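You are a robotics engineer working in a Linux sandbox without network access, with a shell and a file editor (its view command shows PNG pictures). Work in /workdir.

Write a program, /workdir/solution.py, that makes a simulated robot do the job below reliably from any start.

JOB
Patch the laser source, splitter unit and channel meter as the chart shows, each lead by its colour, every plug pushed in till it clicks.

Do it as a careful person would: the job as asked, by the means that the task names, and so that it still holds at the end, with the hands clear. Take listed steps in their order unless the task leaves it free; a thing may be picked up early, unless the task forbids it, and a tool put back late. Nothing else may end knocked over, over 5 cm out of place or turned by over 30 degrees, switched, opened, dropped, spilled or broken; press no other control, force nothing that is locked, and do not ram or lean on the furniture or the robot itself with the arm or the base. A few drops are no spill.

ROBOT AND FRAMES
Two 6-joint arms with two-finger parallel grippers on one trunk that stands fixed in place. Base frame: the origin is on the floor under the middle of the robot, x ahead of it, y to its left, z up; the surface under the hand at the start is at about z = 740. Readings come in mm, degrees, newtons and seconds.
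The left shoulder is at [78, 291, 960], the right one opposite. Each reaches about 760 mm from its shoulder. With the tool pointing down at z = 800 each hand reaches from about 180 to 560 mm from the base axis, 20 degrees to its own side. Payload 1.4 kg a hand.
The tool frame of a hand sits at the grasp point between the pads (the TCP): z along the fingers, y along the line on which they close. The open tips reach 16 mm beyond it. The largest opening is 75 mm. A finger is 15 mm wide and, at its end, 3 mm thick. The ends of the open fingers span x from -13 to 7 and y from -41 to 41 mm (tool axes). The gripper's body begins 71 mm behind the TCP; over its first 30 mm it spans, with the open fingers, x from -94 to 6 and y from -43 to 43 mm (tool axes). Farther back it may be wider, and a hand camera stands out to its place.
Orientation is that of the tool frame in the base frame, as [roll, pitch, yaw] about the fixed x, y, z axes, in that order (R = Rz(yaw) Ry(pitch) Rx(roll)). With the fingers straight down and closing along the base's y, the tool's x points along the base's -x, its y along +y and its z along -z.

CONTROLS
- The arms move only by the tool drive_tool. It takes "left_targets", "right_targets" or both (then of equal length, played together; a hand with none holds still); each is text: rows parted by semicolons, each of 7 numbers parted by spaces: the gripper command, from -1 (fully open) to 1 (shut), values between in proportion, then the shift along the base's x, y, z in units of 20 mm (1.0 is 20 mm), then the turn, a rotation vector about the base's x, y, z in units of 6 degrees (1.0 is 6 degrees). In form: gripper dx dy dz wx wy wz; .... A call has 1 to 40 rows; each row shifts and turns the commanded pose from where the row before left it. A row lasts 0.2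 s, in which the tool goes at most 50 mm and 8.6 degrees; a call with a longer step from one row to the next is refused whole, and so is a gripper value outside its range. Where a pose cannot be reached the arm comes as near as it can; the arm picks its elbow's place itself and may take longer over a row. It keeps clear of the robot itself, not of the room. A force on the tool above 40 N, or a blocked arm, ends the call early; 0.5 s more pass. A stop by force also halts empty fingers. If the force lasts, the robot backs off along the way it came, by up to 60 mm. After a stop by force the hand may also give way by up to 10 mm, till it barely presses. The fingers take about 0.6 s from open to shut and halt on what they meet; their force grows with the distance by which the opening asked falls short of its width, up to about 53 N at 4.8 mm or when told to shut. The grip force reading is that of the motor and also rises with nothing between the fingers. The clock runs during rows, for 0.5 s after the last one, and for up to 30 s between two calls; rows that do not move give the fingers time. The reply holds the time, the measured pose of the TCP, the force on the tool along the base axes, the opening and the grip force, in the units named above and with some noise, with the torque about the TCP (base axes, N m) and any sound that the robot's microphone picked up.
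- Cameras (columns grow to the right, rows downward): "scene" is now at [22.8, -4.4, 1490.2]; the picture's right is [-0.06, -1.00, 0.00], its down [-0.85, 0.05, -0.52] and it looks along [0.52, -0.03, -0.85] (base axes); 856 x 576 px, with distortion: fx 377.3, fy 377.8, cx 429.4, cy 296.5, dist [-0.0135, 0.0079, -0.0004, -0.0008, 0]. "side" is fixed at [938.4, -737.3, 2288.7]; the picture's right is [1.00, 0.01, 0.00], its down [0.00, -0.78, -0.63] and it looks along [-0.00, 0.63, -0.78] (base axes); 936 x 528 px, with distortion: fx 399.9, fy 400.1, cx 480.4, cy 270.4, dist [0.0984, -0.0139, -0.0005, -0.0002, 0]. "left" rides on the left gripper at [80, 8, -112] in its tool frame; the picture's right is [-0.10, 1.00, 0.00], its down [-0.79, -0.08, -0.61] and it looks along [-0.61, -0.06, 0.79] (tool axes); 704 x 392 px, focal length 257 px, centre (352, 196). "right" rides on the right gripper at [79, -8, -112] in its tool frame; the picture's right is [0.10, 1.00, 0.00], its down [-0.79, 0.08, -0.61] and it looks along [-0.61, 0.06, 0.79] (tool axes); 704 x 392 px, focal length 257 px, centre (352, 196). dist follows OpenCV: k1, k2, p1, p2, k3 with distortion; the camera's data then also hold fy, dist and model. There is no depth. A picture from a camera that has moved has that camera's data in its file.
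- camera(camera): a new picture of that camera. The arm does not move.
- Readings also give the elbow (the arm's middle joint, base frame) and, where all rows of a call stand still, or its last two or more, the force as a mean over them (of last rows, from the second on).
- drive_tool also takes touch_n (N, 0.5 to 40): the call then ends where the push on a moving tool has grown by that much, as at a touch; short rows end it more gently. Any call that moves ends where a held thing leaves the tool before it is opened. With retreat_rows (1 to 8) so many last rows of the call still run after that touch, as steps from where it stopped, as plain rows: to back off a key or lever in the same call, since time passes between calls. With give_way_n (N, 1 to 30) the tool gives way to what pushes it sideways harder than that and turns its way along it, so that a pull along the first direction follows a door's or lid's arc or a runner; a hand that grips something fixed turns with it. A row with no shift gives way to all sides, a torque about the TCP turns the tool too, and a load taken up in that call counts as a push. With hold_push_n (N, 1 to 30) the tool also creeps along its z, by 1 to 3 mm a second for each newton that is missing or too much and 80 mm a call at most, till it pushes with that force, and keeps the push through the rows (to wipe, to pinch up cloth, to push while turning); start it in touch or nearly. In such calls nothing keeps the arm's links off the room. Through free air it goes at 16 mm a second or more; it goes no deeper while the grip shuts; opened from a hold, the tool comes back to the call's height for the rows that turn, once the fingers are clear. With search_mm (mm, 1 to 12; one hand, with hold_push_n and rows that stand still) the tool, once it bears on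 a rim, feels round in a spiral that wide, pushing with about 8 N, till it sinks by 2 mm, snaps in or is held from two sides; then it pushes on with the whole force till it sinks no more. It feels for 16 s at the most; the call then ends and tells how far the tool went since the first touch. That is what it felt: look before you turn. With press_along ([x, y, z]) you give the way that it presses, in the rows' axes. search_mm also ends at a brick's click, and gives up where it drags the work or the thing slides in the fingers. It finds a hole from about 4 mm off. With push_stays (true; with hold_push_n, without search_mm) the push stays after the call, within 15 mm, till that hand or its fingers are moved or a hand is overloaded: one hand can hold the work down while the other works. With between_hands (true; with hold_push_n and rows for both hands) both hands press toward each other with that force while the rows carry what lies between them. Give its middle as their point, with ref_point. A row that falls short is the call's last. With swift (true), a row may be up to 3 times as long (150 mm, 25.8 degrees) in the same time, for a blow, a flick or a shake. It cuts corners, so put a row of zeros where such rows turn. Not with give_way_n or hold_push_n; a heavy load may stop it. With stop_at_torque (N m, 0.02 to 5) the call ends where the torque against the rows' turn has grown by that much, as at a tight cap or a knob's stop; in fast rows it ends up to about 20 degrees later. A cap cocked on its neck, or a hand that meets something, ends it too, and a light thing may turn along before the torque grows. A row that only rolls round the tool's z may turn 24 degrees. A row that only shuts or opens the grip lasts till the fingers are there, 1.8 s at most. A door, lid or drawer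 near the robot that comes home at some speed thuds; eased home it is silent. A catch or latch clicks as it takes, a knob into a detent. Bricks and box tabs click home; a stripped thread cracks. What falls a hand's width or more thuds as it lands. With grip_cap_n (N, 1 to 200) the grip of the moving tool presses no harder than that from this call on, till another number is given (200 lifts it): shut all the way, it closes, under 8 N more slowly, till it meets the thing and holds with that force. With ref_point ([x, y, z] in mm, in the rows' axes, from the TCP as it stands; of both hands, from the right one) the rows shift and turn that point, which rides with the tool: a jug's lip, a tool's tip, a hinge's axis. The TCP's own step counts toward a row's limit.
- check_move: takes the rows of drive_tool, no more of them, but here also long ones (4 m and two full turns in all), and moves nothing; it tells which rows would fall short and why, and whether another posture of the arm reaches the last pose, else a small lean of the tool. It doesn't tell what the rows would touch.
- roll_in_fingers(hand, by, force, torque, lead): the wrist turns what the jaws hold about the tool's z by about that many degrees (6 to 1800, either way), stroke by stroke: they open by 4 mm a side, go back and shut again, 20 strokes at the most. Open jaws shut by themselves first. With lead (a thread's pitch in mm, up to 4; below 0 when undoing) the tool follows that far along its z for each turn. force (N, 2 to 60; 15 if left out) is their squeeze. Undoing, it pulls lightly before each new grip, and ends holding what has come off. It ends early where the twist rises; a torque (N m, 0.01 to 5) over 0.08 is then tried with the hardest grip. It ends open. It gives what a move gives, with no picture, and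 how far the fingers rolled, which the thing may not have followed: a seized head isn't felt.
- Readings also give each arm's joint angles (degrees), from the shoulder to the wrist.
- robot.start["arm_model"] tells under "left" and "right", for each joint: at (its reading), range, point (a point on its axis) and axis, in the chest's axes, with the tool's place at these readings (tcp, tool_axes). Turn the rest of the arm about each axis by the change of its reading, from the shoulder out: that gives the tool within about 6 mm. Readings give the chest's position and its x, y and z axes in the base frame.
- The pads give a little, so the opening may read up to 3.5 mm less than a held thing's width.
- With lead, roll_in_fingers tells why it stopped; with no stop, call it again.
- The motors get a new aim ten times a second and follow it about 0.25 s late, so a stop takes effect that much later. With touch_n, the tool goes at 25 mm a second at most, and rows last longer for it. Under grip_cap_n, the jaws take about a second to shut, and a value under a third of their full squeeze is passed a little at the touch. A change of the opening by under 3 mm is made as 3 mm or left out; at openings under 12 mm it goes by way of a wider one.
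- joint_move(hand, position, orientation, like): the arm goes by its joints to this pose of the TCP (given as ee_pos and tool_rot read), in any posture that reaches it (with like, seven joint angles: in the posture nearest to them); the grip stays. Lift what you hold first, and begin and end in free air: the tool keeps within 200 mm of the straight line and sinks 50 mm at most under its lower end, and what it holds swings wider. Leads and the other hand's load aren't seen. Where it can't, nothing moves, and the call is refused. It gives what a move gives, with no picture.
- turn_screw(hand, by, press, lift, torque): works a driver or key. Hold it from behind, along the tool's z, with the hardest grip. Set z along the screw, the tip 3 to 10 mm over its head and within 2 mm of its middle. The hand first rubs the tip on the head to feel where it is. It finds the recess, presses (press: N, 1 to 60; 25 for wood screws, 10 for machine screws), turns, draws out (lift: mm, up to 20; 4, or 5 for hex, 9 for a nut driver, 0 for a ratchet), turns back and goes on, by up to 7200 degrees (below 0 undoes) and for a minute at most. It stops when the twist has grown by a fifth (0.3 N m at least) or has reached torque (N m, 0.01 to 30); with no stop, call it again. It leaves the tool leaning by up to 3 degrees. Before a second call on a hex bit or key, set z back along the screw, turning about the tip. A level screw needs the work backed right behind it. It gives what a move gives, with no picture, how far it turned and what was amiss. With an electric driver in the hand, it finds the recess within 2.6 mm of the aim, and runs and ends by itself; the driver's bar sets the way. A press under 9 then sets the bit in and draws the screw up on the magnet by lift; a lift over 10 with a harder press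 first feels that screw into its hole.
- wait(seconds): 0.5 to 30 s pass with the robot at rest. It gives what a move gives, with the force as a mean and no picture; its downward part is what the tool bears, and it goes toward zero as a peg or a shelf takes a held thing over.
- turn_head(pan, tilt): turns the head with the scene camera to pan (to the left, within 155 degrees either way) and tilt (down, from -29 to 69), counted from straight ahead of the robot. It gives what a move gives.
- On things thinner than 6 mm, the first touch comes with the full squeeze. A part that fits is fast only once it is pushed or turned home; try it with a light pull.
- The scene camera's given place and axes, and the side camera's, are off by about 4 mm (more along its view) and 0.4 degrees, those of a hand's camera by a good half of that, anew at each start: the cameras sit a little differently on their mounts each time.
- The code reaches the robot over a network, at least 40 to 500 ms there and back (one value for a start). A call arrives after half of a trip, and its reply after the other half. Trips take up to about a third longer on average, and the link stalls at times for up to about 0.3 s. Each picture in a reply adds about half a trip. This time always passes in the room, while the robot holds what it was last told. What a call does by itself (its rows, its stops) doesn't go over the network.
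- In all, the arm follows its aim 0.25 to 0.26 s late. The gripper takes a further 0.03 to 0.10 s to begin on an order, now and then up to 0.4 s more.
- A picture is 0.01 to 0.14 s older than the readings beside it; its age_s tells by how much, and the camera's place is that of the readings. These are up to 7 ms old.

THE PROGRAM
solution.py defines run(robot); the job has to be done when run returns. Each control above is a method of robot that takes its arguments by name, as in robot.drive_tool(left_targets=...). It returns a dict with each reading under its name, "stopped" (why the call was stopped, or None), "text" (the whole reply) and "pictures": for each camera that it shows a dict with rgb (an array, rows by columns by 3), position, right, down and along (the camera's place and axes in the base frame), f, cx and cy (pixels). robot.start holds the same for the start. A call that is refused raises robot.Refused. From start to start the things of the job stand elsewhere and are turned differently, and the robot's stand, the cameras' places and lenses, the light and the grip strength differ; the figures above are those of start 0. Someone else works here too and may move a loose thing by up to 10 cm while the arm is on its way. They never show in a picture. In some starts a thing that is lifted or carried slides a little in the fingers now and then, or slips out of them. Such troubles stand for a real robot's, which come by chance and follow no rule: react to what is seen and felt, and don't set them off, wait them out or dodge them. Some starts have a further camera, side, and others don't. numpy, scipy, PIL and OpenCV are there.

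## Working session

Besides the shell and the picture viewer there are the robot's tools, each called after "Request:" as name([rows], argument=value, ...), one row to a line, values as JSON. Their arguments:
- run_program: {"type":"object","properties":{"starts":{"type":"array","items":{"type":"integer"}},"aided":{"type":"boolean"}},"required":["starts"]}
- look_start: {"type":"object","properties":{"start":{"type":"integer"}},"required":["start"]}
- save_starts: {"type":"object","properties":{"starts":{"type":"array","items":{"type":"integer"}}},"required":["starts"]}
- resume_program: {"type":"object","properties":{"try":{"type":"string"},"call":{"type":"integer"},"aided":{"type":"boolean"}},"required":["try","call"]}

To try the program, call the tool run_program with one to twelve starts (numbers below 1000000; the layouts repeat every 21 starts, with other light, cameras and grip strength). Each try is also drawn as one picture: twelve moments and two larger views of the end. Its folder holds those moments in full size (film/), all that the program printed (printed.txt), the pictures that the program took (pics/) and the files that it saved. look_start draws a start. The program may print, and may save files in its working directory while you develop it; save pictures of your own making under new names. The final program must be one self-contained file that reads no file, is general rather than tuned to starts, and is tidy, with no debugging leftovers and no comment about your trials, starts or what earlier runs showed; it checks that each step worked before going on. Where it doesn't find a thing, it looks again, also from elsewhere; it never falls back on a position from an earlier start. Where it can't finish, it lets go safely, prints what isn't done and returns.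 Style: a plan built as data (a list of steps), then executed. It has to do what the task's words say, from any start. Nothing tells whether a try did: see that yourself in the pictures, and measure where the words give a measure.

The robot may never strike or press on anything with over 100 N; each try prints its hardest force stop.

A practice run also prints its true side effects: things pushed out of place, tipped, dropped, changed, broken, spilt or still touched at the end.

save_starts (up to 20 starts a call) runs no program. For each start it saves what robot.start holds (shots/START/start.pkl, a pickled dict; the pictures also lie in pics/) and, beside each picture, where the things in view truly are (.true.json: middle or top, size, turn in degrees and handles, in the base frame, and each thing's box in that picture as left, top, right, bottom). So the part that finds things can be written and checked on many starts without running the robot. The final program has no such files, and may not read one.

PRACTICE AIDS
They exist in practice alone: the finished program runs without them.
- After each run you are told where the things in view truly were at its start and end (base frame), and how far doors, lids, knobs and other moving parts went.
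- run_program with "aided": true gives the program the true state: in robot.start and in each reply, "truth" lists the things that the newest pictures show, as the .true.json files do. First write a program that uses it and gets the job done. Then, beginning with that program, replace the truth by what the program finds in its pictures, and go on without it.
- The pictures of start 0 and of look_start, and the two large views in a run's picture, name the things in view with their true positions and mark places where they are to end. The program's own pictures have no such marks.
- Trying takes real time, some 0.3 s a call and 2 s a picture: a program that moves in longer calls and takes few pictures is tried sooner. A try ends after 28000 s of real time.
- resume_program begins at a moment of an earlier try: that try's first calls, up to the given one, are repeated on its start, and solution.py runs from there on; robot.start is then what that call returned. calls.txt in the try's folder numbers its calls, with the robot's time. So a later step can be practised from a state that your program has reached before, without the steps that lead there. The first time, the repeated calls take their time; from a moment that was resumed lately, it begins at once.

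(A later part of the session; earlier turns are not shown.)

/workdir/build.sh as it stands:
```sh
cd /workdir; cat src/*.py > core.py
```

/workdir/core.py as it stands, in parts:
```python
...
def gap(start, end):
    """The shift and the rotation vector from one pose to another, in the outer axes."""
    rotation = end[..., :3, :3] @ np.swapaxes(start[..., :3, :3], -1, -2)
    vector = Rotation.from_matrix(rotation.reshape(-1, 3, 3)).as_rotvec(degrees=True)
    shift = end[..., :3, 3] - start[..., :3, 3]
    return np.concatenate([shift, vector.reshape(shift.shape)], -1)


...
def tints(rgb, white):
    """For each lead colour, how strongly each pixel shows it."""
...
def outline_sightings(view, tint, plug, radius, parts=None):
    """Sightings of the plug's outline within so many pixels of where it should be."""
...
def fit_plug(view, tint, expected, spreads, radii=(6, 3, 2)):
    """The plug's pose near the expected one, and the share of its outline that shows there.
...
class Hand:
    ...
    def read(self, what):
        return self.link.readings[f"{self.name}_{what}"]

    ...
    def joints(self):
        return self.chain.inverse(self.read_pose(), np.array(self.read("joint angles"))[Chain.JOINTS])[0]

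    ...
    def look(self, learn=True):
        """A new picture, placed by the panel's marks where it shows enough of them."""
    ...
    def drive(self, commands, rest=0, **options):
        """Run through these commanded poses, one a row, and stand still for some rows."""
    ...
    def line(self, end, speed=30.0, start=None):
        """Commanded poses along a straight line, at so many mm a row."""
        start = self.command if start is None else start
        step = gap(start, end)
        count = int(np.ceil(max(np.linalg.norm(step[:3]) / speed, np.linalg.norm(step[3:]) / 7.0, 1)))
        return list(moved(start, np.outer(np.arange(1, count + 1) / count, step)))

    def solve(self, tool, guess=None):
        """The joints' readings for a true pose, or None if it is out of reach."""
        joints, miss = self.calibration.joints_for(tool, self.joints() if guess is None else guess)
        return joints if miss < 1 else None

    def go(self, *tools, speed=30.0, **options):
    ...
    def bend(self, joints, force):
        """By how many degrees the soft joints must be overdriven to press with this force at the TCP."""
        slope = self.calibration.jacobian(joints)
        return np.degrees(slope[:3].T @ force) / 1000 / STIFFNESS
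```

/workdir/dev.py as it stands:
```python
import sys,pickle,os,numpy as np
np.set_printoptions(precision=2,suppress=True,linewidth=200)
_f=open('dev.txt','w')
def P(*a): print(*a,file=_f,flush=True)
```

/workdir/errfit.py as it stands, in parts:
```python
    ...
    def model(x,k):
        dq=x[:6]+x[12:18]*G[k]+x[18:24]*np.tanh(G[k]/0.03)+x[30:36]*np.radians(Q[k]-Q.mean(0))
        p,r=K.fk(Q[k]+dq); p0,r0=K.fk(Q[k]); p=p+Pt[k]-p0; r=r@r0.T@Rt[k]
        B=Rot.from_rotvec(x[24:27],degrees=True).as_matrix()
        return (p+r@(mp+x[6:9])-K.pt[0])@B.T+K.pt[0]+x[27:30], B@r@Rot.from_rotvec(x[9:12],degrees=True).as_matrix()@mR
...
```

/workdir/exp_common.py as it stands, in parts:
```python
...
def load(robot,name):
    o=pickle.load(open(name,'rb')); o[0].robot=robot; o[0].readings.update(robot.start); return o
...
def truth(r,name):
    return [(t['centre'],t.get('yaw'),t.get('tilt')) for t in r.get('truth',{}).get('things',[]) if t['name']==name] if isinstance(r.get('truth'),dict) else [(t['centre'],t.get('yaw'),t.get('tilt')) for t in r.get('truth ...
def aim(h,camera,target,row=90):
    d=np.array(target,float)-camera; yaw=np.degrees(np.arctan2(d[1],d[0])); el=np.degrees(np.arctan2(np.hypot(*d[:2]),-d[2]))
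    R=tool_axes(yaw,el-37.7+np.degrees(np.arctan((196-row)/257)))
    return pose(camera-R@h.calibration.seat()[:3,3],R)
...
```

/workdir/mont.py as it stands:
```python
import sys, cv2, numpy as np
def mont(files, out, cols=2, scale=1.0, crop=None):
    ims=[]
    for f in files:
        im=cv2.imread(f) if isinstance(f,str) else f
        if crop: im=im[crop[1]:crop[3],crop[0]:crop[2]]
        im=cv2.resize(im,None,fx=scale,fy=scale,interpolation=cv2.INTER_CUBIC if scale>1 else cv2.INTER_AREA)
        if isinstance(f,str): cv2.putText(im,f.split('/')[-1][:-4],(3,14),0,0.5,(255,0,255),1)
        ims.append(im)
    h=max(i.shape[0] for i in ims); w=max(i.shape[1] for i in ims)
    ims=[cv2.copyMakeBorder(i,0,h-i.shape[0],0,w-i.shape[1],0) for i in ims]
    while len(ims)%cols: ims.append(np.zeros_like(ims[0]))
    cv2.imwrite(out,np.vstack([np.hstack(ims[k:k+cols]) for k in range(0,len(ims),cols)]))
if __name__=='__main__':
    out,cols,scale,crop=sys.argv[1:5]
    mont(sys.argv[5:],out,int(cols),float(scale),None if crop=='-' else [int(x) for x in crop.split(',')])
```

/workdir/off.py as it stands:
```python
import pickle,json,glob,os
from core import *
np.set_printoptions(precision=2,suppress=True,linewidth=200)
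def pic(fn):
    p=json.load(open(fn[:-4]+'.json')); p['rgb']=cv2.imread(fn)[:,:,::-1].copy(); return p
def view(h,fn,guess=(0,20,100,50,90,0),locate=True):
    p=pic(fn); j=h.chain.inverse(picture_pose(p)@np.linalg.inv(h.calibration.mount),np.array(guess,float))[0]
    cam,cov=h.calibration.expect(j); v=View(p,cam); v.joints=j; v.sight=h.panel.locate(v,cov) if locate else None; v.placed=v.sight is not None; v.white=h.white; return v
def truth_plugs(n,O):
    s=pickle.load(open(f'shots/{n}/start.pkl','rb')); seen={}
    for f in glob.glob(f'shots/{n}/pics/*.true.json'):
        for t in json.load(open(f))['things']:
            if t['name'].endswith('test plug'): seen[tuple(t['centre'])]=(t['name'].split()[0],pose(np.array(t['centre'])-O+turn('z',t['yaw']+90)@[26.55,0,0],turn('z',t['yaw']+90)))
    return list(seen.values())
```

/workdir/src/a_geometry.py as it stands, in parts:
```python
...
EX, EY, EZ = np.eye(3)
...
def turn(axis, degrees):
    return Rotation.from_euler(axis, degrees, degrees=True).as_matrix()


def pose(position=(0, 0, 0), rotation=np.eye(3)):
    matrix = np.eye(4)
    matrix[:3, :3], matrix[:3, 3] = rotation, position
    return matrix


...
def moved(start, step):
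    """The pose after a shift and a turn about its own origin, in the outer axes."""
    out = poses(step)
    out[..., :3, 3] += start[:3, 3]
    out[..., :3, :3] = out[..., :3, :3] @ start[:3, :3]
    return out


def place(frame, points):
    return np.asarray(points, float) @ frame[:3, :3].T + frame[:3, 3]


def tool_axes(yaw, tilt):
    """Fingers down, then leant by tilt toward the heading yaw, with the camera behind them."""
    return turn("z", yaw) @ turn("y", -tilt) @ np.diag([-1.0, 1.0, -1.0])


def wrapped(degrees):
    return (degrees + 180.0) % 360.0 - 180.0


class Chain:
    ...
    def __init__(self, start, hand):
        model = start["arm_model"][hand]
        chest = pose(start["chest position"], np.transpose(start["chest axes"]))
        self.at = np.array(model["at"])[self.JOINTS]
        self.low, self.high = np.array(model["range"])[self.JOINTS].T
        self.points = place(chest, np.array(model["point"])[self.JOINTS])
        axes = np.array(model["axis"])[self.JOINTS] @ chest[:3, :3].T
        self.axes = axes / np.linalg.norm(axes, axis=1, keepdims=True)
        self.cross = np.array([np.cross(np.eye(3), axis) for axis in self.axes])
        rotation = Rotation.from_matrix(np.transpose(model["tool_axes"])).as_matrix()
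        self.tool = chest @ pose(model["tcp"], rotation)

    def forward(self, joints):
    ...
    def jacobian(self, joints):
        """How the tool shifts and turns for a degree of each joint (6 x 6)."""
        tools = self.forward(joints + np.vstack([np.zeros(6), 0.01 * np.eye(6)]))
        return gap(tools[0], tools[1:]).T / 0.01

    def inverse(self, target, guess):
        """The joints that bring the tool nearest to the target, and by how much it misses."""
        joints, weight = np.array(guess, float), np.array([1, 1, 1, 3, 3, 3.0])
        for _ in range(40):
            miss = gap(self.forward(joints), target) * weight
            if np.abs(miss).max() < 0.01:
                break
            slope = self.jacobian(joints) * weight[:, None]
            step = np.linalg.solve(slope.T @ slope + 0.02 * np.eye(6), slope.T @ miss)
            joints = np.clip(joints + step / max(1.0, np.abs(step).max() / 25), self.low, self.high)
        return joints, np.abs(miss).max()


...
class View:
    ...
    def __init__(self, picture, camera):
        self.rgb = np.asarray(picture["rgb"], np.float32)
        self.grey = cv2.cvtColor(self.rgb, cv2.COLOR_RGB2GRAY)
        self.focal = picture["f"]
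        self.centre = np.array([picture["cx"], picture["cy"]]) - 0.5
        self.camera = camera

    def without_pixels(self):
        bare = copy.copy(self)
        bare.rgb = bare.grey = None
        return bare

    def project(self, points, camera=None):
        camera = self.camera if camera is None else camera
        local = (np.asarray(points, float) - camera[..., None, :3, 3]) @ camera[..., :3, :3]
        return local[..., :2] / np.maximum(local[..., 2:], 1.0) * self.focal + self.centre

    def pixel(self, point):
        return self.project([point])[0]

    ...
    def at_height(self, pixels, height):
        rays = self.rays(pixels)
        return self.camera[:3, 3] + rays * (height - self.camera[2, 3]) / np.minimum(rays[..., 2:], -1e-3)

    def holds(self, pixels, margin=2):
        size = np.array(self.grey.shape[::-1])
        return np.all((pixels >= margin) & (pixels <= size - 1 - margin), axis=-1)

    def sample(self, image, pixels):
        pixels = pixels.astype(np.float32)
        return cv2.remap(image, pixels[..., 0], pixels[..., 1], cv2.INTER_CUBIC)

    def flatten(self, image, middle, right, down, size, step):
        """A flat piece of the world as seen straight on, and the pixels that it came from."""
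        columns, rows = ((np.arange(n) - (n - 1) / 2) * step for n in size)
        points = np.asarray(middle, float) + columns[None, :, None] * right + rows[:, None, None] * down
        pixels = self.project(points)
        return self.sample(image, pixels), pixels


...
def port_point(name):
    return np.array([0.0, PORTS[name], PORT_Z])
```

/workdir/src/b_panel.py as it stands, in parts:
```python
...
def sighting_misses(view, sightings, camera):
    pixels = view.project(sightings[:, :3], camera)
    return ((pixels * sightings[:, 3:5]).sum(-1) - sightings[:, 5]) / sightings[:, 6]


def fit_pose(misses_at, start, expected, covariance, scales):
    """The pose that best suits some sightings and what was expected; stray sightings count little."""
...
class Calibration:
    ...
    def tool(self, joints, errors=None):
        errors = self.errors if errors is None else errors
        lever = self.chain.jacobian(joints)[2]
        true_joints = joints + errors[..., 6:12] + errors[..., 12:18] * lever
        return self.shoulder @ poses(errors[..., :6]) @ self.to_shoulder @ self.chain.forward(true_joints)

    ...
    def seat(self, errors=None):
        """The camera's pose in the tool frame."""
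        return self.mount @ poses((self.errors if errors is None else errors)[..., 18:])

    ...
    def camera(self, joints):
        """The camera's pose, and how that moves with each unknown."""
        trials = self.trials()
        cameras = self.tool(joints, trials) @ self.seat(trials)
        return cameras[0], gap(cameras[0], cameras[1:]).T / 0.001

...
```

```bash
cd /workdir
cat > solution.py <<'E'
import sys; sys.path.insert(0,'/workdir')
from exp_common import *
def run(robot):
    link,L,R,G,v,w,e=load(robot,'/workdir/runs/011_start0/state.pkl'); h=L; rng=np.random.default_rng(0); D=[]
    port=pose(port_point('2')); tr=lambda:truth(link.readings,'yellow test plug')[0][0]
    tip=lambda:gap(port,h.tool()@np.linalg.inv(G))
    Q=lambda s:h.solve(moved(port,[*s,0,0,0])@G)
    qc=h.chain.inverse(h.command,h.joints())[0]
    def cmd(q,F=0,sp=3):
        return h.drive(h.line(h.chain.forward(q+h.bend(h.joints(),np.array([F,0,0.]))),sp))
    def seen():
        v=h.look(False); return gap(port,v.camera@np.linalg.inv(h.calibration.seat())@np.linalg.inv(G))[:3],v
    for n in range(26):
        y,z=np.array([0.4,0])+rng.uniform(-1.3,1.3,2)
        qc=Q([-9,y,z]); cmd(qc,0,6)
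        for x in (-5,-3,-1.5,0):
            qc=qc+Q([x,y,z])-Q([tip()[0],y,z])+0.5*(Q([tip()[0],y,z])-h.joints()); cmd(qc)
        a=tip(); s0,v0=seen(); t0=tr(); cmd(qc,2.5); b=tip(); cmd(qc,5); c=tip(); s1,v1=seen(); t1=tr()
        P(n,a[:3],s0,t0,'|',b[:3],'|',c[:3],s1,t1,'IN' if s1[0]>1 else ''); D.append((v0,v1,t0,t1))
        cmd(qc,0,8)
        for F in (-2,-4,-6,-8):
            if tip()[0]<0.5: break
            cmd(qc,F,5); P('     pull',F,tip()[:3])
    for d in D: d[0].grey=d[1].grey=None; d[0].rgb=d[0].rgb.astype(np.uint8); d[1].rgb=d[1].rgb.astype(np.uint8)
    pickle.dump(D,open('D.pkl','wb'))
E
cat > t_ih.py <<'E'
from off import *
from mont import mont
link,L,R,G,v,w,e=pickle.load(open('runs/011_start0/state.pkl','rb'))
t=tints(v.rgb,L.white)['yellow']; ims=[]
for sp in ([0.01,.5,3,1,8,1],[3,.5,3,1,8,1]):
    p,sh=fit_plug(v,t,e,sp); print(gap(e,p),sh); s,n=outline_sightings(v,t,p,2); m=sighting_misses(v,s,np.linalg.inv(p)@v.camera)*s[:,6]
    u=np.round(v.pixel(place(e,[-25,0,0]))).astype(int); im=cv2.resize(cv2.getRectSubPix(np.clip(v.rgb*1.4,0,255).astype(np.uint8),(61,81),tuple(map(float,u)))[:,:,::-1],None,fx=10,fy=10,interpolation=cv2.INTER_CUBIC)
    for q,nn,mm in zip(v.project(place(p,s[:,:3])),s[:,3:5],m):
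        a=(q-u+[30,40])*10+4.5; cv2.circle(im,tuple(a.astype(int)),3,(255,0,255),-1); cv2.line(im,tuple(a.astype(int)),tuple((a-10*nn*mm).astype(int)),(0,0,255),2)
    ims.append(im)
mont(ims,'v/a.png',2,1)
E
python3 t_ih.py
```

```text
[-0.    0.02  0.35  0.17 -1.89  0.18] 0.7894736842105263
[-3.99  0.13  1.93  0.21  0.09 -0.01] 0.8596491228070176
```

View /workdir/v/a.png

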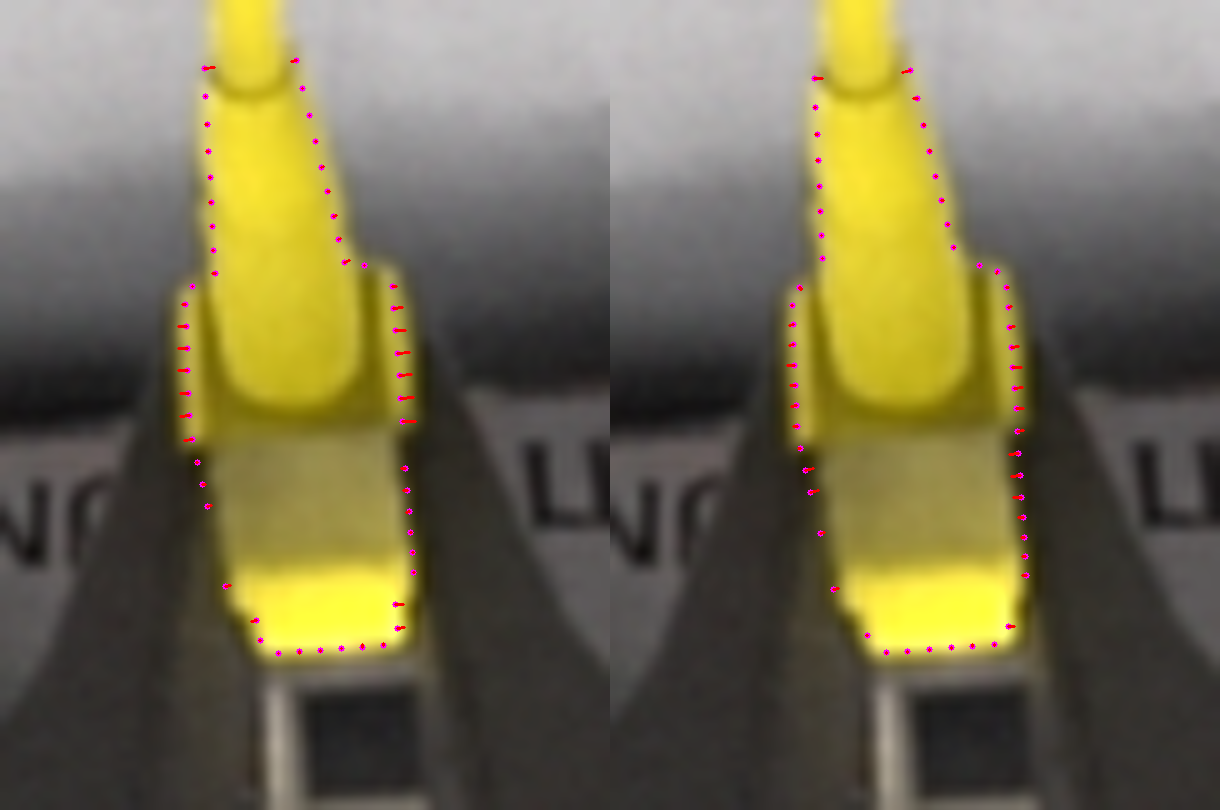

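Request:
resume_program(try="011_start0", call=45, aided=true)

```text
start 0: the program ran to its end; ended at 394 s after 308 calls; force stops 0; side effects: ps yellow lead a is still touched; ps yellow lead a does not stay where it was left; picture: runs/016_start0/film.png
truly, at the start (base frame, mm): red test lead middle [316.0, -101.0, 742.0]; red test plug middle [286.0, 126.0, 745.0], turned 7.0 degrees; red test plug middle [345.0, -327.0, 745.0], turned -173.0 degrees; yellow test lead middle [359.0, 3.0, 742.0]; yellow test plug middle [360.0, 231.0, 745.0], turned -1.0 degrees; yellow test plug middle [350.0, -225.0, 745.0], turned 179.0 degrees; blue test lead middle [351.0, 94.0, 743.0]; blue test plug middle [324.0, 320.0, 745.0], turned 7.0 degrees; blue test plug middle [381.0, -130.0, 745.0], turned -180.0 degrees; green test lead middle [462.0, 110.0, 742.0]; green test plug middle [499.0, 335.0, 745.0], turned -9.0 degrees; green test plug middle [425.0, -115.0, 745.0], turned 176.0 degrees; orange test lead middle [435.0, 103.0, 743.0]; orange test plug middle [386.0, 327.0, 745.0], turned 12.0 degrees; orange test plug middle [482.0, -121.0, 745.0], turned -170.0 degrees
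truly, at the end (base frame, mm): red test lead middle [316.0, -101.0, 742.0]; red test plug middle [286.0, 126.0, 745.0], turned 7.0 degrees; red test plug middle [345.0, -327.0, 745.0], turned -173.0 degrees; yellow test lead middle [362.0, -7.0, 748.0]; yellow test plug middle [447.0, 84.0, 765.0], turned -92.0 degrees; yellow test plug middle [351.0, -222.0, 745.0], turned 176.0 degrees; blue test lead middle [351.0, 94.0, 743.0]; blue test plug middle [324.0, 320.0, 745.0], turned 7.0 degrees; blue test plug middle [381.0, -130.0, 745.0], turned -179.0 degrees; green test lead middle [462.0, 110.0, 742.0]; green test plug middle [499.0, 335.0, 745.0], turned -9.0 degrees; green test plug middle [425.0, -115.0, 745.0], turned 176.0 degrees; orange test lead middle [435.0, 103.0, 743.0]; orange test plug middle [386.0, 327.0, 745.0], turned 12.0 degrees; orange test plug middle [482.0, -121.0, 745.0], turned -170.0 degrees; patch chart middle [841.0, 68.0, 873.0], turned -92.0 degrees
```

```bash
cd /workdir; cat runs/016_start0/dev.txt
```

```text
0 [-0.35  0.44  0.03] [-1.09 -0.09  0.31] [478.0, 75.0, 782.0] | [2.63 0.63 0.78] | [5.32 0.57 0.74] [3.35 0.03 0.12] [482.0, 75.0, 782.0] IN
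     pull -2 [ 2.29 -1.63  0.13]
     pull -4 [ 1.05 -1.48 -0.6 ]
     pull -6 [-38.11   7.61 -20.91]
1 [-0.73 -0.68  0.38] [-1.61 -1.49  0.27] [477.0, 73.0, 782.0] | [ 0.03 -0.5  -0.59] | [ 0.56 -0.57 -0.32] [-1.56 -1.09 -0.8 ] [478.0, 74.0, 781.0] 
2 [-0.64  1.15  1.55] [-1.6   0.47  1.75] [477.0, 76.0, 783.0] | [-0.03  1.29  2.46] | [0.7  1.28 2.61] [-1.61  0.66  1.84] [477.0, 76.0, 784.0] 
3 [-0.56  0.31  0.66] [-1.36 -0.23  0.73] [478.0, 75.0, 782.0] | [2.22 0.85 0.7 ] | [5.42 0.66 1.02] [2.97 0.05 0.13] [482.0, 75.0, 782.0] IN
     pull -2 [ 1.87 -1.58 -0.04]
     pull -4 [ 0.4  -1.45 -0.19]
4 [-1.2   0.83  0.99] [-1.86  0.41  0.76] [477.0, 76.0, 783.0] | [2.61 0.62 0.62] | [5.18 0.75 0.53] [2.97 0.06 0.14] [482.0, 75.0, 782.0] IN
     pull -2 [ 2.05 -0.93 -0.4 ]
     pull -4 [ 0.2  -1.55  0.14]
5 [-0.01  0.93 -0.18] [-0.69  0.03  0.1 ] [479.0, 75.0, 782.0] | [2.33 0.73 0.51] | [5.75 0.67 0.86] [3.46 0.03 0.11] [483.0, 75.0, 781.0] IN
     pull -2 [ 2.93 -0.18 -0.1 ]
     pull -4 [ 1.35 -1.47 -0.42]
     pull -6 [-30.25   7.76 -15.79]
6 [-1.22  2.26  0.59] [-1.81  1.25  0.52] [477.0, 76.0, 782.0] | [-0.12  2.27 -0.29] | [0.5  2.08 0.02] [-1.6   1.46 -0.51] [477.0, 77.0, 781.0] 
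7 [-0.94  1.73 -0.02] [-1.6   1.3   0.05] [477.0, 76.0, 782.0] | [2.66 0.68 0.82] | [4.82 0.62 0.65] [2.56 0.04 0.14] [482.0, 75.0, 781.0] IN
     pull -2 [ 1.49 -1.51 -0.13]
     pull -4 [-17.55   3.38  -8.01]
8 [-0.72  0.72  1.12] [-1.57 -0.15  1.21] [478.0, 75.0, 783.0] | [2.56 0.97 0.5 ] | [4.31 0.78 1.07] [2.15 0.06 0.22] [481.0, 75.0, 782.0] IN
     pull -2 [ 1.17 -0.99 -0.11]
     pull -4 [-20.82   6.06  -9.2 ]
9 [-0.75  0.05  0.33] [-1.49 -0.84  0.67] [478.0, 74.0, 782.0] | [2.52 0.51 0.21] | [5.65 0.57 1.  ] [3.36 0.03 0.13] [482.0, 75.0, 782.0] IN
     pull -2 [ 2.3  -1.64 -0.12]
     pull -4 [ 1.46 -2.01  0.1 ]
     pull -6 [-35.13   4.89 -17.86]
10 [-0.02  0.66  0.06] [-0.76  0.02  0.15] [478.0, 75.0, 782.0] | [2.76 0.67 0.7 ] | [5.35 0.32 0.65] [3.14 0.01 0.13] [482.0, 75.0, 782.0] IN
     pull -2 [ 2.   -1.58 -0.3 ]
     pull -4 [ 1.17 -1.63 -0.32]
     pull -6 [-30.91   2.79 -15.94]
11 [-0.41  0.11  0.49] [-1.11 -0.34  0.5 ] [478.0, 75.0, 782.0] | [2.04 0.93 0.56] | [5.14 0.7  1.16] [2.88 0.05 0.13] [482.0, 75.0, 782.0] IN
     pull -2 [ 1.72 -1.49  0.34]
     pull -4 [-1.2  -1.69 -0.38]
12 [-0.84  0.48  1.34] [-1.59  0.19  1.38] [478.0, 75.0, 783.0] | [2.31 0.66 0.29] | [4.73 0.64 0.98] [2.7  0.05 0.14] [482.0, 75.0, 782.0] IN
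     pull -2 [ 1.79 -1.36 -0.04]
     pull -4 [-20.98   2.31 -10.07]
13 [-1.42  1.89  0.91] [-1.92  1.57  0.93] [477.0, 77.0, 783.0] | [0.08 2.27 1.42] | [0.51 2.15 1.16] [-1.6   1.49  0.77] [477.0, 77.0, 783.0] 
14 [-0.94  0.74  0.78] [-1.56  0.55  0.88] [478.0, 76.0, 782.0] | [2.13 0.71 0.7 ] | [5.05 0.99 0.83] [3.06 0.06 0.13] [482.0, 75.0, 781.0] IN
     pull -2 [ 1.69 -1.67 -0.19]
     pull -4 [-1.86 -1.32 -0.32]
15 [-0.65  0.41  0.43] [-1.06  0.18  0.4 ] [478.0, 75.0, 782.0] | [2.52 0.81 0.32] | [4.6  0.67 0.5 ] [2.66 0.06 0.14] [482.0, 75.0, 782.0] IN
     pull -2 [ 1.58 -1.38 -0.19]
     pull -4 [-20.79   6.62 -11.81]
16 [-0.74 -0.79  2.37] [-1.61 -1.69  2.44] [477.0, 73.0, 784.0] | [-0.04 -0.65  2.11] | [ 0.78 -0.77  2.4 ] [-1.59 -1.37  1.9 ] [477.0, 74.0, 784.0] 
17 [-0.25 -0.3   0.09] [-0.64  0.03  0.15] [478.0, 75.0, 782.0] | [2.43 0.78 0.48] | [5.04 0.57 0.61] [2.89 0.02 0.14] [482.0, 75.0, 782.0] IN
     pull -2 [ 1.7  -1.51 -0.06]
     pull -4 [ 0.96 -1.6  -0.09]
     pull -6 [-9.53 -1.1  -3.67]
18 [-0.96  1.17 -0.3 ] [-1.61  1.14 -0.21] [477.0, 76.0, 782.0] | [ 0.07  1.78 -0.01] | [ 0.89  1.77 -0.2 ] [-1.57  1.24 -0.57] [477.0, 76.0, 781.0] 
19 [-0.57  0.67 -0.54] [-1.04  0.47 -0.23] [478.0, 76.0, 782.0] | [2.35 0.88 0.59] | [5.02 0.63 0.59] [3.   0.06 0.14] [482.0, 75.0, 782.0] IN
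     pull -2 [ 2.3  -1.36 -0.08]
     pull -4 [ 0.76 -1.52 -0.33]
     pull -6 [-24.78   4.   -11.76]
20 [-0.42  1.13  0.12] [-1.08  0.5   0.3 ] [478.0, 76.0, 782.0] | [2.14 0.81 0.49] | [4.84 0.78 0.63] [2.71 0.04 0.14] [482.0, 75.0, 782.0] IN
     pull -2 [ 1.82 -1.08  0.  ]
     pull -4 [ 0.67 -1.48 -0.49]
     pull -6 [-39.55   8.79 -21.51]
21 [-0.65 -0.23 -0.11] [-1.01  0.02  0.19] [478.0, 75.0, 782.0] | [2.24 0.87 0.37] | [5.25 0.58 1.12] [3.04 0.05 0.13] [482.0, 75.0, 782.0] IN
     pull -2 [ 2.   -1.42 -0.12]
     pull -4 [ 0.96 -1.48 -0.26]
     pull -6 [-38.03   7.6  -18.22]
22 [-1.25  0.96 -0.27] [-2.03  0.46 -0.39] [477.0, 75.0, 781.0] | [2.33 0.82 0.4 ] | [5.04 0.84 0.5 ] [2.88 0.04 0.13] [482.0, 75.0, 781.0] IN
     pull -2 [ 1.82 -1.48  0.11]
     pull -4 [-6.52 -0.35 -2.2 ]
23 [-0.34  1.02  0.2 ] [-1.22  0.35  0.2 ] [478.0, 75.0, 782.0] | [2.64 0.83 0.51] | [5.43 0.8  0.46] [3.19 0.04 0.13] [482.0, 75.0, 782.0] IN
     pull -2 [ 2.09 -1.38 -0.04]
     pull -4 [ 1.47 -1.53  0.04]
     pull -6 [-3.51 -1.27 -1.14]
24 [-0.74 -0.69  1.13] [-1.61 -1.14  1.19] [477.0, 74.0, 783.0] | [ 0.06 -0.32  1.46] | [ 0.77 -0.28  1.56] [-1.55 -1.1   1.02] [478.0, 74.0, 783.0] 
25 [-0.88 -0.5  -0.59] [-1.57 -0.96 -0.79] [477.0, 74.0, 781.0] | [2.63 0.89 0.48] | [5.02 0.8  0.71] [2.9  0.08 0.14] [482.0, 75.0, 782.0] IN
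     pull -2 [ 1.99 -1.2  -0.17]
     pull -4 [ 0.53 -1.46 -0.47]
     pull -6 [-33.35   7.3  -20.24]
```

```bash
cd /workdir
cat > solution.py <<'E'
import sys; sys.path.insert(0,'/workdir')
from exp_common import *
def run(robot):
    link,L,R,G,v,w,e=load(robot,'/workdir/runs/011_start0/state.pkl'); out=[]
    R.go(pose((-200,-330,150),tool_axes(0,10)))
    L.go(pose((-120,80,110),tool_axes(0,30))); L.gape=24
    for yaw,tilt,p in((0,30,(-100,80,110)),(-80,20,(-150,0,110)),(-80,-10,(-150,40,110))):
        try:
            L.go(pose(p,tool_axes(yaw,tilt))); T=L.tool()
            R.go(aim(R,np.array([-170,-290,190.]),place(T,[0,0,-90]),150)); w=R.look(False); out.append((w,T))
        except Trouble as e: P(e)
    pickle.dump(out,open('D.pkl','wb'))
E
cat > t_hand.py <<'E'
from off import *
from mont import mont
D=pickle.load(open('runs/017_start0/D.pkl','rb')); ims=[]
for k,(w,T) in enumerate(D[:3]):
    if k==0: im,_=w.flatten(w.rgb,place(T,[0,0,-110]),T[:3,0],T[:3,2],(640,640),.5)
    else: im,_=w.flatten(w.rgb,place(T,[-20,0,-110]),T[:3,1],T[:3,2],(640,640),.5)
    im=np.clip(im[:,:,::-1]*1.5,0,255).astype(np.uint8).copy()
    for g in range(-160,161,20):
        cv2.line(im,(320+2*g,0),(320+2*g,640),(255,0,255) if g==0 else (0,200,200),1); cv2.putText(im,str(g),(322+2*g,630),0,.35,(0,0,255))
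        cv2.line(im,(0,300+2*g),(640,300+2*g),(0,200,200),1); cv2.putText(im,str(g-120),(2,298+2*g),0,.35,(0,0,255))
    ims.append(im)
mont(ims,'v/a.png',3,1)
E
```

```text
(no output)
```

Request:
resume_program(try="011_start0", call=45)

```text
start 0: the program ran to its end; ended at 67 s after 11 calls; force stops 0; side effects: none; picture: runs/017_start0/film.png
truly, at the start (base frame, mm): red test lead middle [316.0, -101.0, 742.0]; red test plug middle [286.0, 126.0, 745.0], turned 7.0 degrees; red test plug middle [345.0, -327.0, 745.0], turned -173.0 degrees; yellow test lead middle [359.0, 3.0, 742.0]; yellow test plug middle [360.0, 231.0, 745.0], turned -1.0 degrees; yellow test plug middle [350.0, -225.0, 745.0], turned 179.0 degrees; blue test lead middle [351.0, 94.0, 743.0]; blue test plug middle [324.0, 320.0, 745.0], turned 7.0 degrees; blue test plug middle [381.0, -130.0, 745.0], turned -180.0 degrees; green test lead middle [462.0, 110.0, 742.0]; green test plug middle [499.0, 335.0, 745.0], turned -9.0 degrees; green test plug middle [425.0, -115.0, 745.0], turned 176.0 degrees; orange test lead middle [435.0, 103.0, 743.0]; orange test plug middle [386.0, 327.0, 745.0], turned 12.0 degrees; orange test plug middle [482.0, -121.0, 745.0], turned -170.0 degrees
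truly, at the end (base frame, mm): red test lead middle [316.0, -101.0, 742.0]; red test plug middle [286.0, 126.0, 745.0], turned 7.0 degrees; red test plug middle [345.0, -327.0, 745.0], turned -173.0 degrees; yellow test lead middle [339.0, 0.0, 743.0]; yellow test plug middle [394.0, 155.0, 746.0], turned -82.0 degrees; yellow test plug middle [350.0, -222.0, 745.0], turned 177.0 degrees; blue test lead middle [346.0, 94.0, 743.0]; blue test plug middle [324.0, 320.0, 745.0], turned 7.0 degrees; blue test plug middle [378.0, -130.0, 745.0], turned -169.0 degrees; green test lead middle [462.0, 110.0, 742.0]; green test plug middle [499.0, 335.0, 745.0], turned -9.0 degrees; green test plug middle [425.0, -115.0, 745.0], turned 176.0 degrees; orange test lead middle [435.0, 103.0, 743.0]; orange test plug middle [386.0, 327.0, 745.0], turned 12.0 degrees; orange test plug middle [482.0, -121.0, 745.0], turned -170.0 degrees
```

```bash
cd /workdir; cat runs/017_start0/dev.txt; python3 t_hand.py
```

```text
(no output)
```

View /workdir/v/a.png

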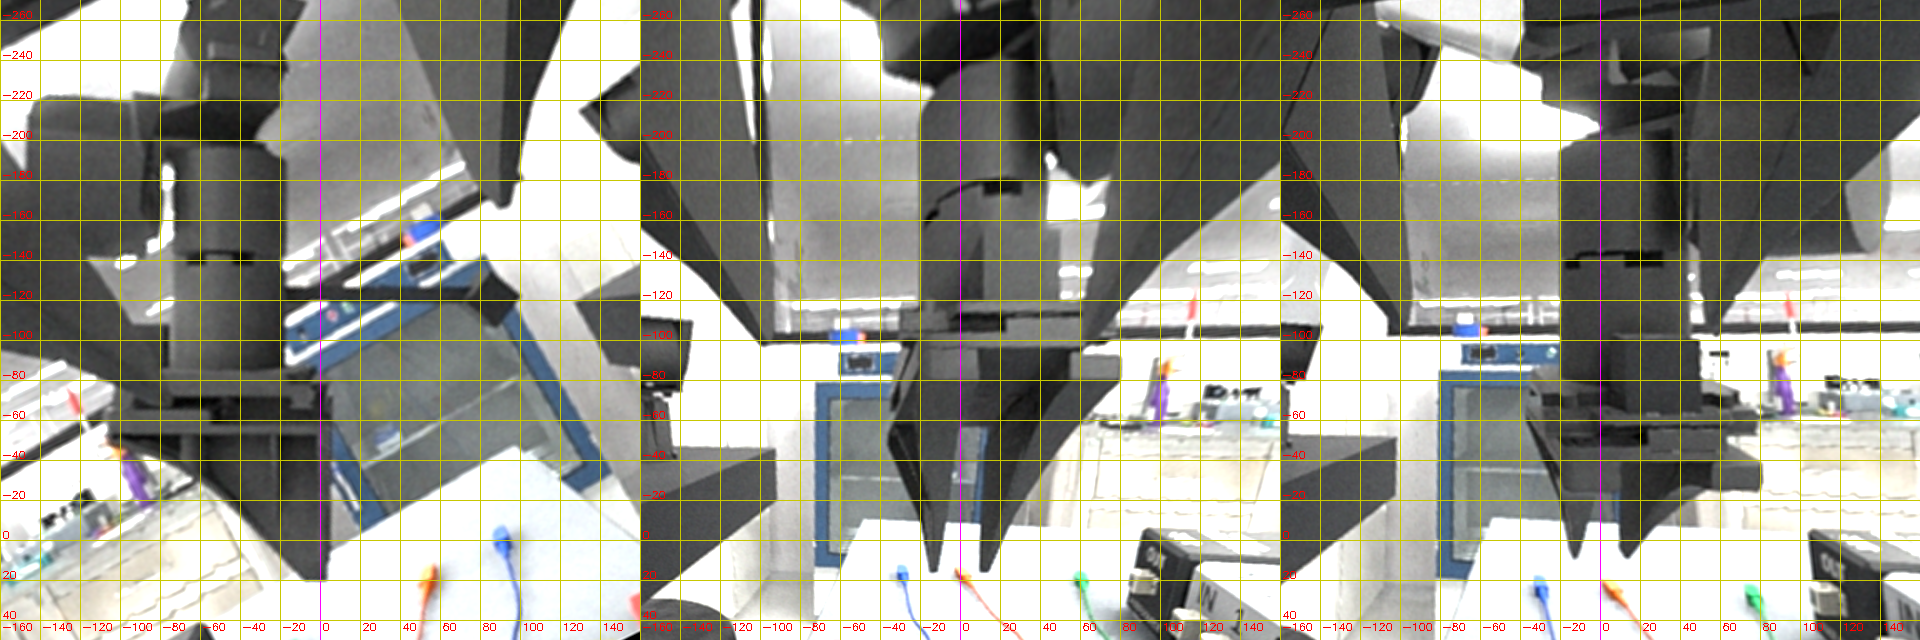

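```bash
cd /workdir
python3 - <<'E'
p='src/a_geometry.py'; s=open(p).read()
s=s.replace('''        self.low, self.high = np.array(model["range"])[self.JOINTS].T
''','''        self.low, self.high = (np.array(model["range"])[self.JOINTS] + [5, -5]).T
''')
s=s.replace('''        for _ in range(40):
            miss = gap(self.forward(joints), target) * weight
            if np.abs(miss).max() < 0.01:
                break
            slope = self.jacobian(joints) * weight[:, None]
            step = np.linalg.solve(slope.T @ slope + 0.02 * np.eye(6), slope.T @ miss)
''','''        for _ in range(25):
            miss = gap(self.forward(joints), target) * weight
            slope = self.jacobian(joints) * weight[:, None]
            pull = slope.T @ miss
            slope[:, ((joints <= self.low) & (pull < 0)) | ((joints >= self.high) & (pull > 0))] = 0
            step = np.linalg.solve(slope.T @ slope + 0.02 * np.eye(6), slope.T @ miss)
            if np.abs(step).max() < 0.001:
                break
''')
s=s.replace('''        bare.rgb = bare.grey = None
''','''        bare.rgb = bare.grey = bare.tints = None
''')
s=s.replace('''        self.camera = camera

    def without''','''        self.camera = camera
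        self.tints = self.hidden = self.joints = None
        self.placed = False

    def without''').replace("bare.grey = bare.tints = None","bare.grey = bare.tints = bare.hidden = None")
open(p,'w').write(s)
E
cat > src/bb_plug.py <<'E'


# ---------------------------------------------------------------- a plug in a picture

HUES = {"red": 2.0, "orange": 21.0, "yellow": 56.0, "green": 143.0, "blue": -138.0}


def block(front, back, width, height, chamfer):
    """The corners of a bar with cut edges."""
    ring = [(y * (width / 2 - cut), z * (height / 2 - chamfer + cut))
            for y in (-1, 1) for z in (-1, 1) for cut in (0, chamfer)]
    ends = [(y * (width / 2 - chamfer), z * (height / 2 - chamfer)) for y in (-1, 1) for z in (-1, 1)]
    return np.array([(x, *spot) for x in (front - chamfer, back + chamfer) for spot in ring]
                    + [(x, *spot) for x in (front, back) for spot in ends])


def cone(front, back, front_radius, back_radius):
    angles = np.arange(16) * np.pi / 8
    return np.array([(x, radius * np.cos(angle), radius * np.sin(angle))
                     for x, radius in ((front, front_radius), (back, back_radius)) for angle in angles])


# The plug's frame: the origin in the middle of the nose's end, x forward, z up as it lies.
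PLUG_PARTS = [block(0, -9.2, 8.5, 7.1, 0.3), block(-9.2, -30.8, 11, 9.8, 0.8), cone(-30.8, -55, 3.75, 1.95)]
PLUG_MIDDLE = np.array([-18.0, 0.0, 0.0])
BOOT_END = np.array([-55.0, 0.0, 0.0])
LYING_Z = 4.9
LYING_SPREADS = (6, 6, 0.6, 1, 2, 12)


def heading(frame):
    return np.degrees(np.arctan2(frame[1, 0], frame[0, 0]))


def tints(rgb, white):
    """For each lead colour, how strongly each pixel shows it."""
    red, green, blue = np.moveaxis(rgb * (white.mean() / white), -1, 0)
    chroma = np.dstack([red - (green + blue) / 2, 0.866 * (green - blue)]).astype(np.float32)
    smooth = cv2.GaussianBlur(chroma, (0, 0), 0.8)
    hue = np.degrees(np.arctan2(smooth[..., 1], smooth[..., 0]))
    offs = np.array([np.abs(wrapped(hue - own)) for own in HUES.values()])
    return {colour: np.maximum(chroma @ np.float32([np.cos(np.radians(own)), np.sin(np.radians(own))]), 0)
            * (off <= np.minimum(offs.min(0), 22)) for (colour, own), off in zip(HUES.items(), offs)}


def coloured(view, colour):
    """The pixels that are more than half covered by something of this colour."""
    tint = view.tints[colour]
    return (tint > 8 + 0.15 * view.grey) & (tint > 0.4 * cv2.dilate(tint, np.ones((3, 3))))


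def outline(view, plug):
    """Points of the plug that make its outline in this view, and the outward way at each."""
    corners = [view.project(place(plug, part)).astype(np.float32) for part in PLUG_PARTS]
    hulls = [cv2.convexHull(pixels, returnPoints=False)[:, 0] for pixels in corners]
    points, normals = [], []
    for index, (part, pixels, hull) in enumerate(zip(PLUG_PARTS, corners, hulls)):
        others = [corners[other][hulls[other]] for other in range(len(hulls)) if other != index]
        for first, second in zip(hull, np.roll(hull, -1)):
            way = pixels[second] - pixels[first]
            count = min(int(np.linalg.norm(way) / 1.5), 12)
            for share in (np.arange(count) + 0.5) / max(count, 1):
                normal = np.array([way[1], -way[0]]) / np.linalg.norm(way)
                beyond = tuple(map(float, pixels[first] + share * way + normal))
                point = part[first] + share * (part[second] - part[first])
                if point[0] > -54 and all(cv2.pointPolygonTest(other, beyond, True) < -1 for other in others):
                    points.append(point)
                    normals.append(normal)
    return np.reshape(points, (-1, 3)), np.reshape(normals, (-1, 2))


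def outline_sightings(view, colour, plug, radius):
    """Sightings of the plug's outline within so many pixels of where it should be, and how many were sought."""
    points, normals = outline(view, plug)
    starts = view.project(place(plug, points))
    offsets = np.arange(-radius - 1.5, radius + 1.6, 0.5)
    pixels = starts[:, None] + offsets[:, None] * normals[:, None]
    shown = view.holds(pixels).all(1)
    found = []
    if shown.any():
        profiles = view.sample(view.tints[colour], pixels[shown])
        for point, normal, start, profile in zip(points[shown], normals[shown], starts[shown], profiles):
            inside, outside = profile[:-6], profile[6:]
            level = (inside + outside) / 2
            crossings = np.nonzero((inside > 10) & (outside < 0.35 * inside)
                                   & (profile[3:-3] >= level) & (profile[4:-2] < level))[0]
            if len(crossings):
                at = crossings[np.argmin(np.abs(offsets[crossings + 3]))]
                offset = offsets[at + 3] + 0.5 * (profile[at + 3] - level[at]) / (profile[at + 3] - profile[at + 4])
                found.append([*point, *normal, normal @ start + offset, 0.5 if point[0] > -31.5 else 1.0])
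    return np.reshape(found, (-1, 7)), len(points)


def fit_plug(view, colour, expected, spreads, radii=(6, 3, 2)):
    """The plug's pose near the expected one, and the share of its outline that shows there.

    The spreads are those of shifts along, and turns about, the plug's own axes.
    """
    axes = np.kron(np.eye(2), expected[:3, :3])
    covariance = axes @ np.diag(np.square(spreads)) @ axes.T
    plug, share = expected, 0.0
    for radius in radii:
        sightings, sought = outline_sightings(view, colour, plug, radius)
        if len(sightings) < 6:
            return plug, 0.0

        def misses_at(plugs):
            return sighting_misses(view, sightings, np.linalg.inv(plugs) @ view.camera)

        plug = fit_pose(misses_at, plug, expected, covariance, (2.0 * radius, radius, 1.5))
        share = np.sum(np.abs(misses_at(plug)) < 1.7) / sought
    return plug, share


def draw_parts(view, parts, shape, corner=(0, 0)):
    """The silhouette of some convex parts, in a picture whose top left pixel is the view's corner."""
    image = np.zeros(shape, np.uint8)
    for part in parts:
        hull = cv2.convexHull(np.round((view.project(part) - corner) * 8).astype(np.int32))
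        cv2.fillConvexPoly(image, hull, 1, shift=3)
    return image


def match_plugs(view, mask, guesses, radius):
    """Each guess with how well its silhouette suits the mask, and the shift in pixels at which it does."""
    pixels = np.concatenate([view.project(place(guess, np.vstack(PLUG_PARTS))) for guess in guesses])
    corner = np.floor(pixels.min(0)) - 3
    size = np.minimum(np.ceil(pixels.max(0) - corner) + 4, 400).astype(int)
    columns, rows = (np.arange(-radius, count + radius) + low for count, low in zip(size, corner))
    grid = np.float32(np.meshgrid(columns, rows))
    window = cv2.remap(mask.astype(np.float32), grid[0], grid[1], cv2.INTER_NEAREST)
    matches = []
    for guess in guesses:
        template = draw_parts(view, [place(guess, part) for part in PLUG_PARTS], size[::-1], corner)
        scores = cv2.matchTemplate(window, template.astype(np.float32), cv2.TM_CCOEFF_NORMED)
        _, score, _, spot = cv2.minMaxLoc(scores)
        matches.append((score, guess, np.array(spot) - radius))
    return sorted(matches, key=lambda match: -match[0])


def lying_plugs(view, colour, boxes):
    """The poses of the plugs of this colour that lie on the bench in this view, with how well they show."""
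    mask = coloured(view, colour)
    radii = cv2.distanceTransform(mask.astype(np.uint8), cv2.DIST_L2, 5)
    rows, columns = np.nonzero((radii > 2.2) & (radii == cv2.dilate(radii, np.ones((9, 9)))))
    order = np.argsort(-radii[rows, columns])
    tried, found = [], []
    for row, column in zip(rows[order], columns[order]):
        middle = view.at_height([column, row], LYING_Z)
        way = middle - view.camera[:3, 3]
        scale = way @ view.camera[:3, 2] / view.focal
        if (not 3.4 < radii[row, column] * scale < 11 or np.linalg.norm(way) > min(520, -4.5 * way[2])
                or any(np.linalg.norm(middle - other) < 16 for other in tried)
                or inside(middle - np.outer(np.arange(0, 1, 0.01), way), boxes).any()):
            continue
        tried.append(middle)
        guesses = [pose(middle, turn("z", yaw)) @ pose(-PLUG_MIDDLE) for yaw in range(0, 360, 12)]
        fits = []
        for _, guess, shift in match_plugs(view, mask, guesses, int(12 / scale))[:3]:
            start = moved(guess, [*(view.at_height(shift + [column, row], LYING_Z) - middle), 0, 0, 0])
            fits.append(fit_plug(view, colour, start, LYING_SPREADS, (3, 2, 2)))
        plug, share = max(fits, key=lambda fit: fit[1])
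        if share > 0.62:
            found.append((plug, share))
            tried += [place(plug, [x, 0, 0]) for x in (-8, -22, -36)]
    return found


def inside(points, boxes, margin=0.0):
    """Which points lie in one of the boxes, each given by its lowest and its highest corner."""
    boxes = np.reshape(boxes, (-1, 2, 3))
    points = np.asarray(points)[..., None, :]
    return ((points > boxes[:, 0] - margin) & (points < boxes[:, 1] + margin)).all(-1).any(-1)
E
sh build.sh; cat > t_ext.py <<'E'
from off import *
from mont import mont
link,L,R,G,v,w,e=pickle.load(open('runs/011_start0/state.pkl','rb'))
fs=sorted(glob.glob('runs/011_start0/pics/*_left.png')); v=view(L,fs[1]); print(v.placed)
im,_=v.flatten(v.rgb,(14.2,-50,40),-EY,-EZ,(1200,220),.5); im=np.clip(im[:,:,::-1]*1.5,0,255).astype(np.uint8).copy()
for y in range(-340,251,20): cv2.line(im,(600-2*(y+50),200),(600-2*(y+50),185),(0,255,255)); cv2.putText(im,str(y),(588-2*(y+50),214),0,.3,(0,0,255))
im2,_=v.flatten(v.rgb,(330,-10,140),-EY,-np.array([np.sin(.45),0,np.cos(.45)]),(1200,520),.5)
mont([im,np.clip(im2[:,:,::-1],0,255).astype(np.uint8)],'v/a.png',1,1)
E
python3 t_ext.py; grep -h -o '"name": "patch chart"[^}]*' shots/*/pics/*scene*.true.json | cut -c24-130
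```

```text
True
```

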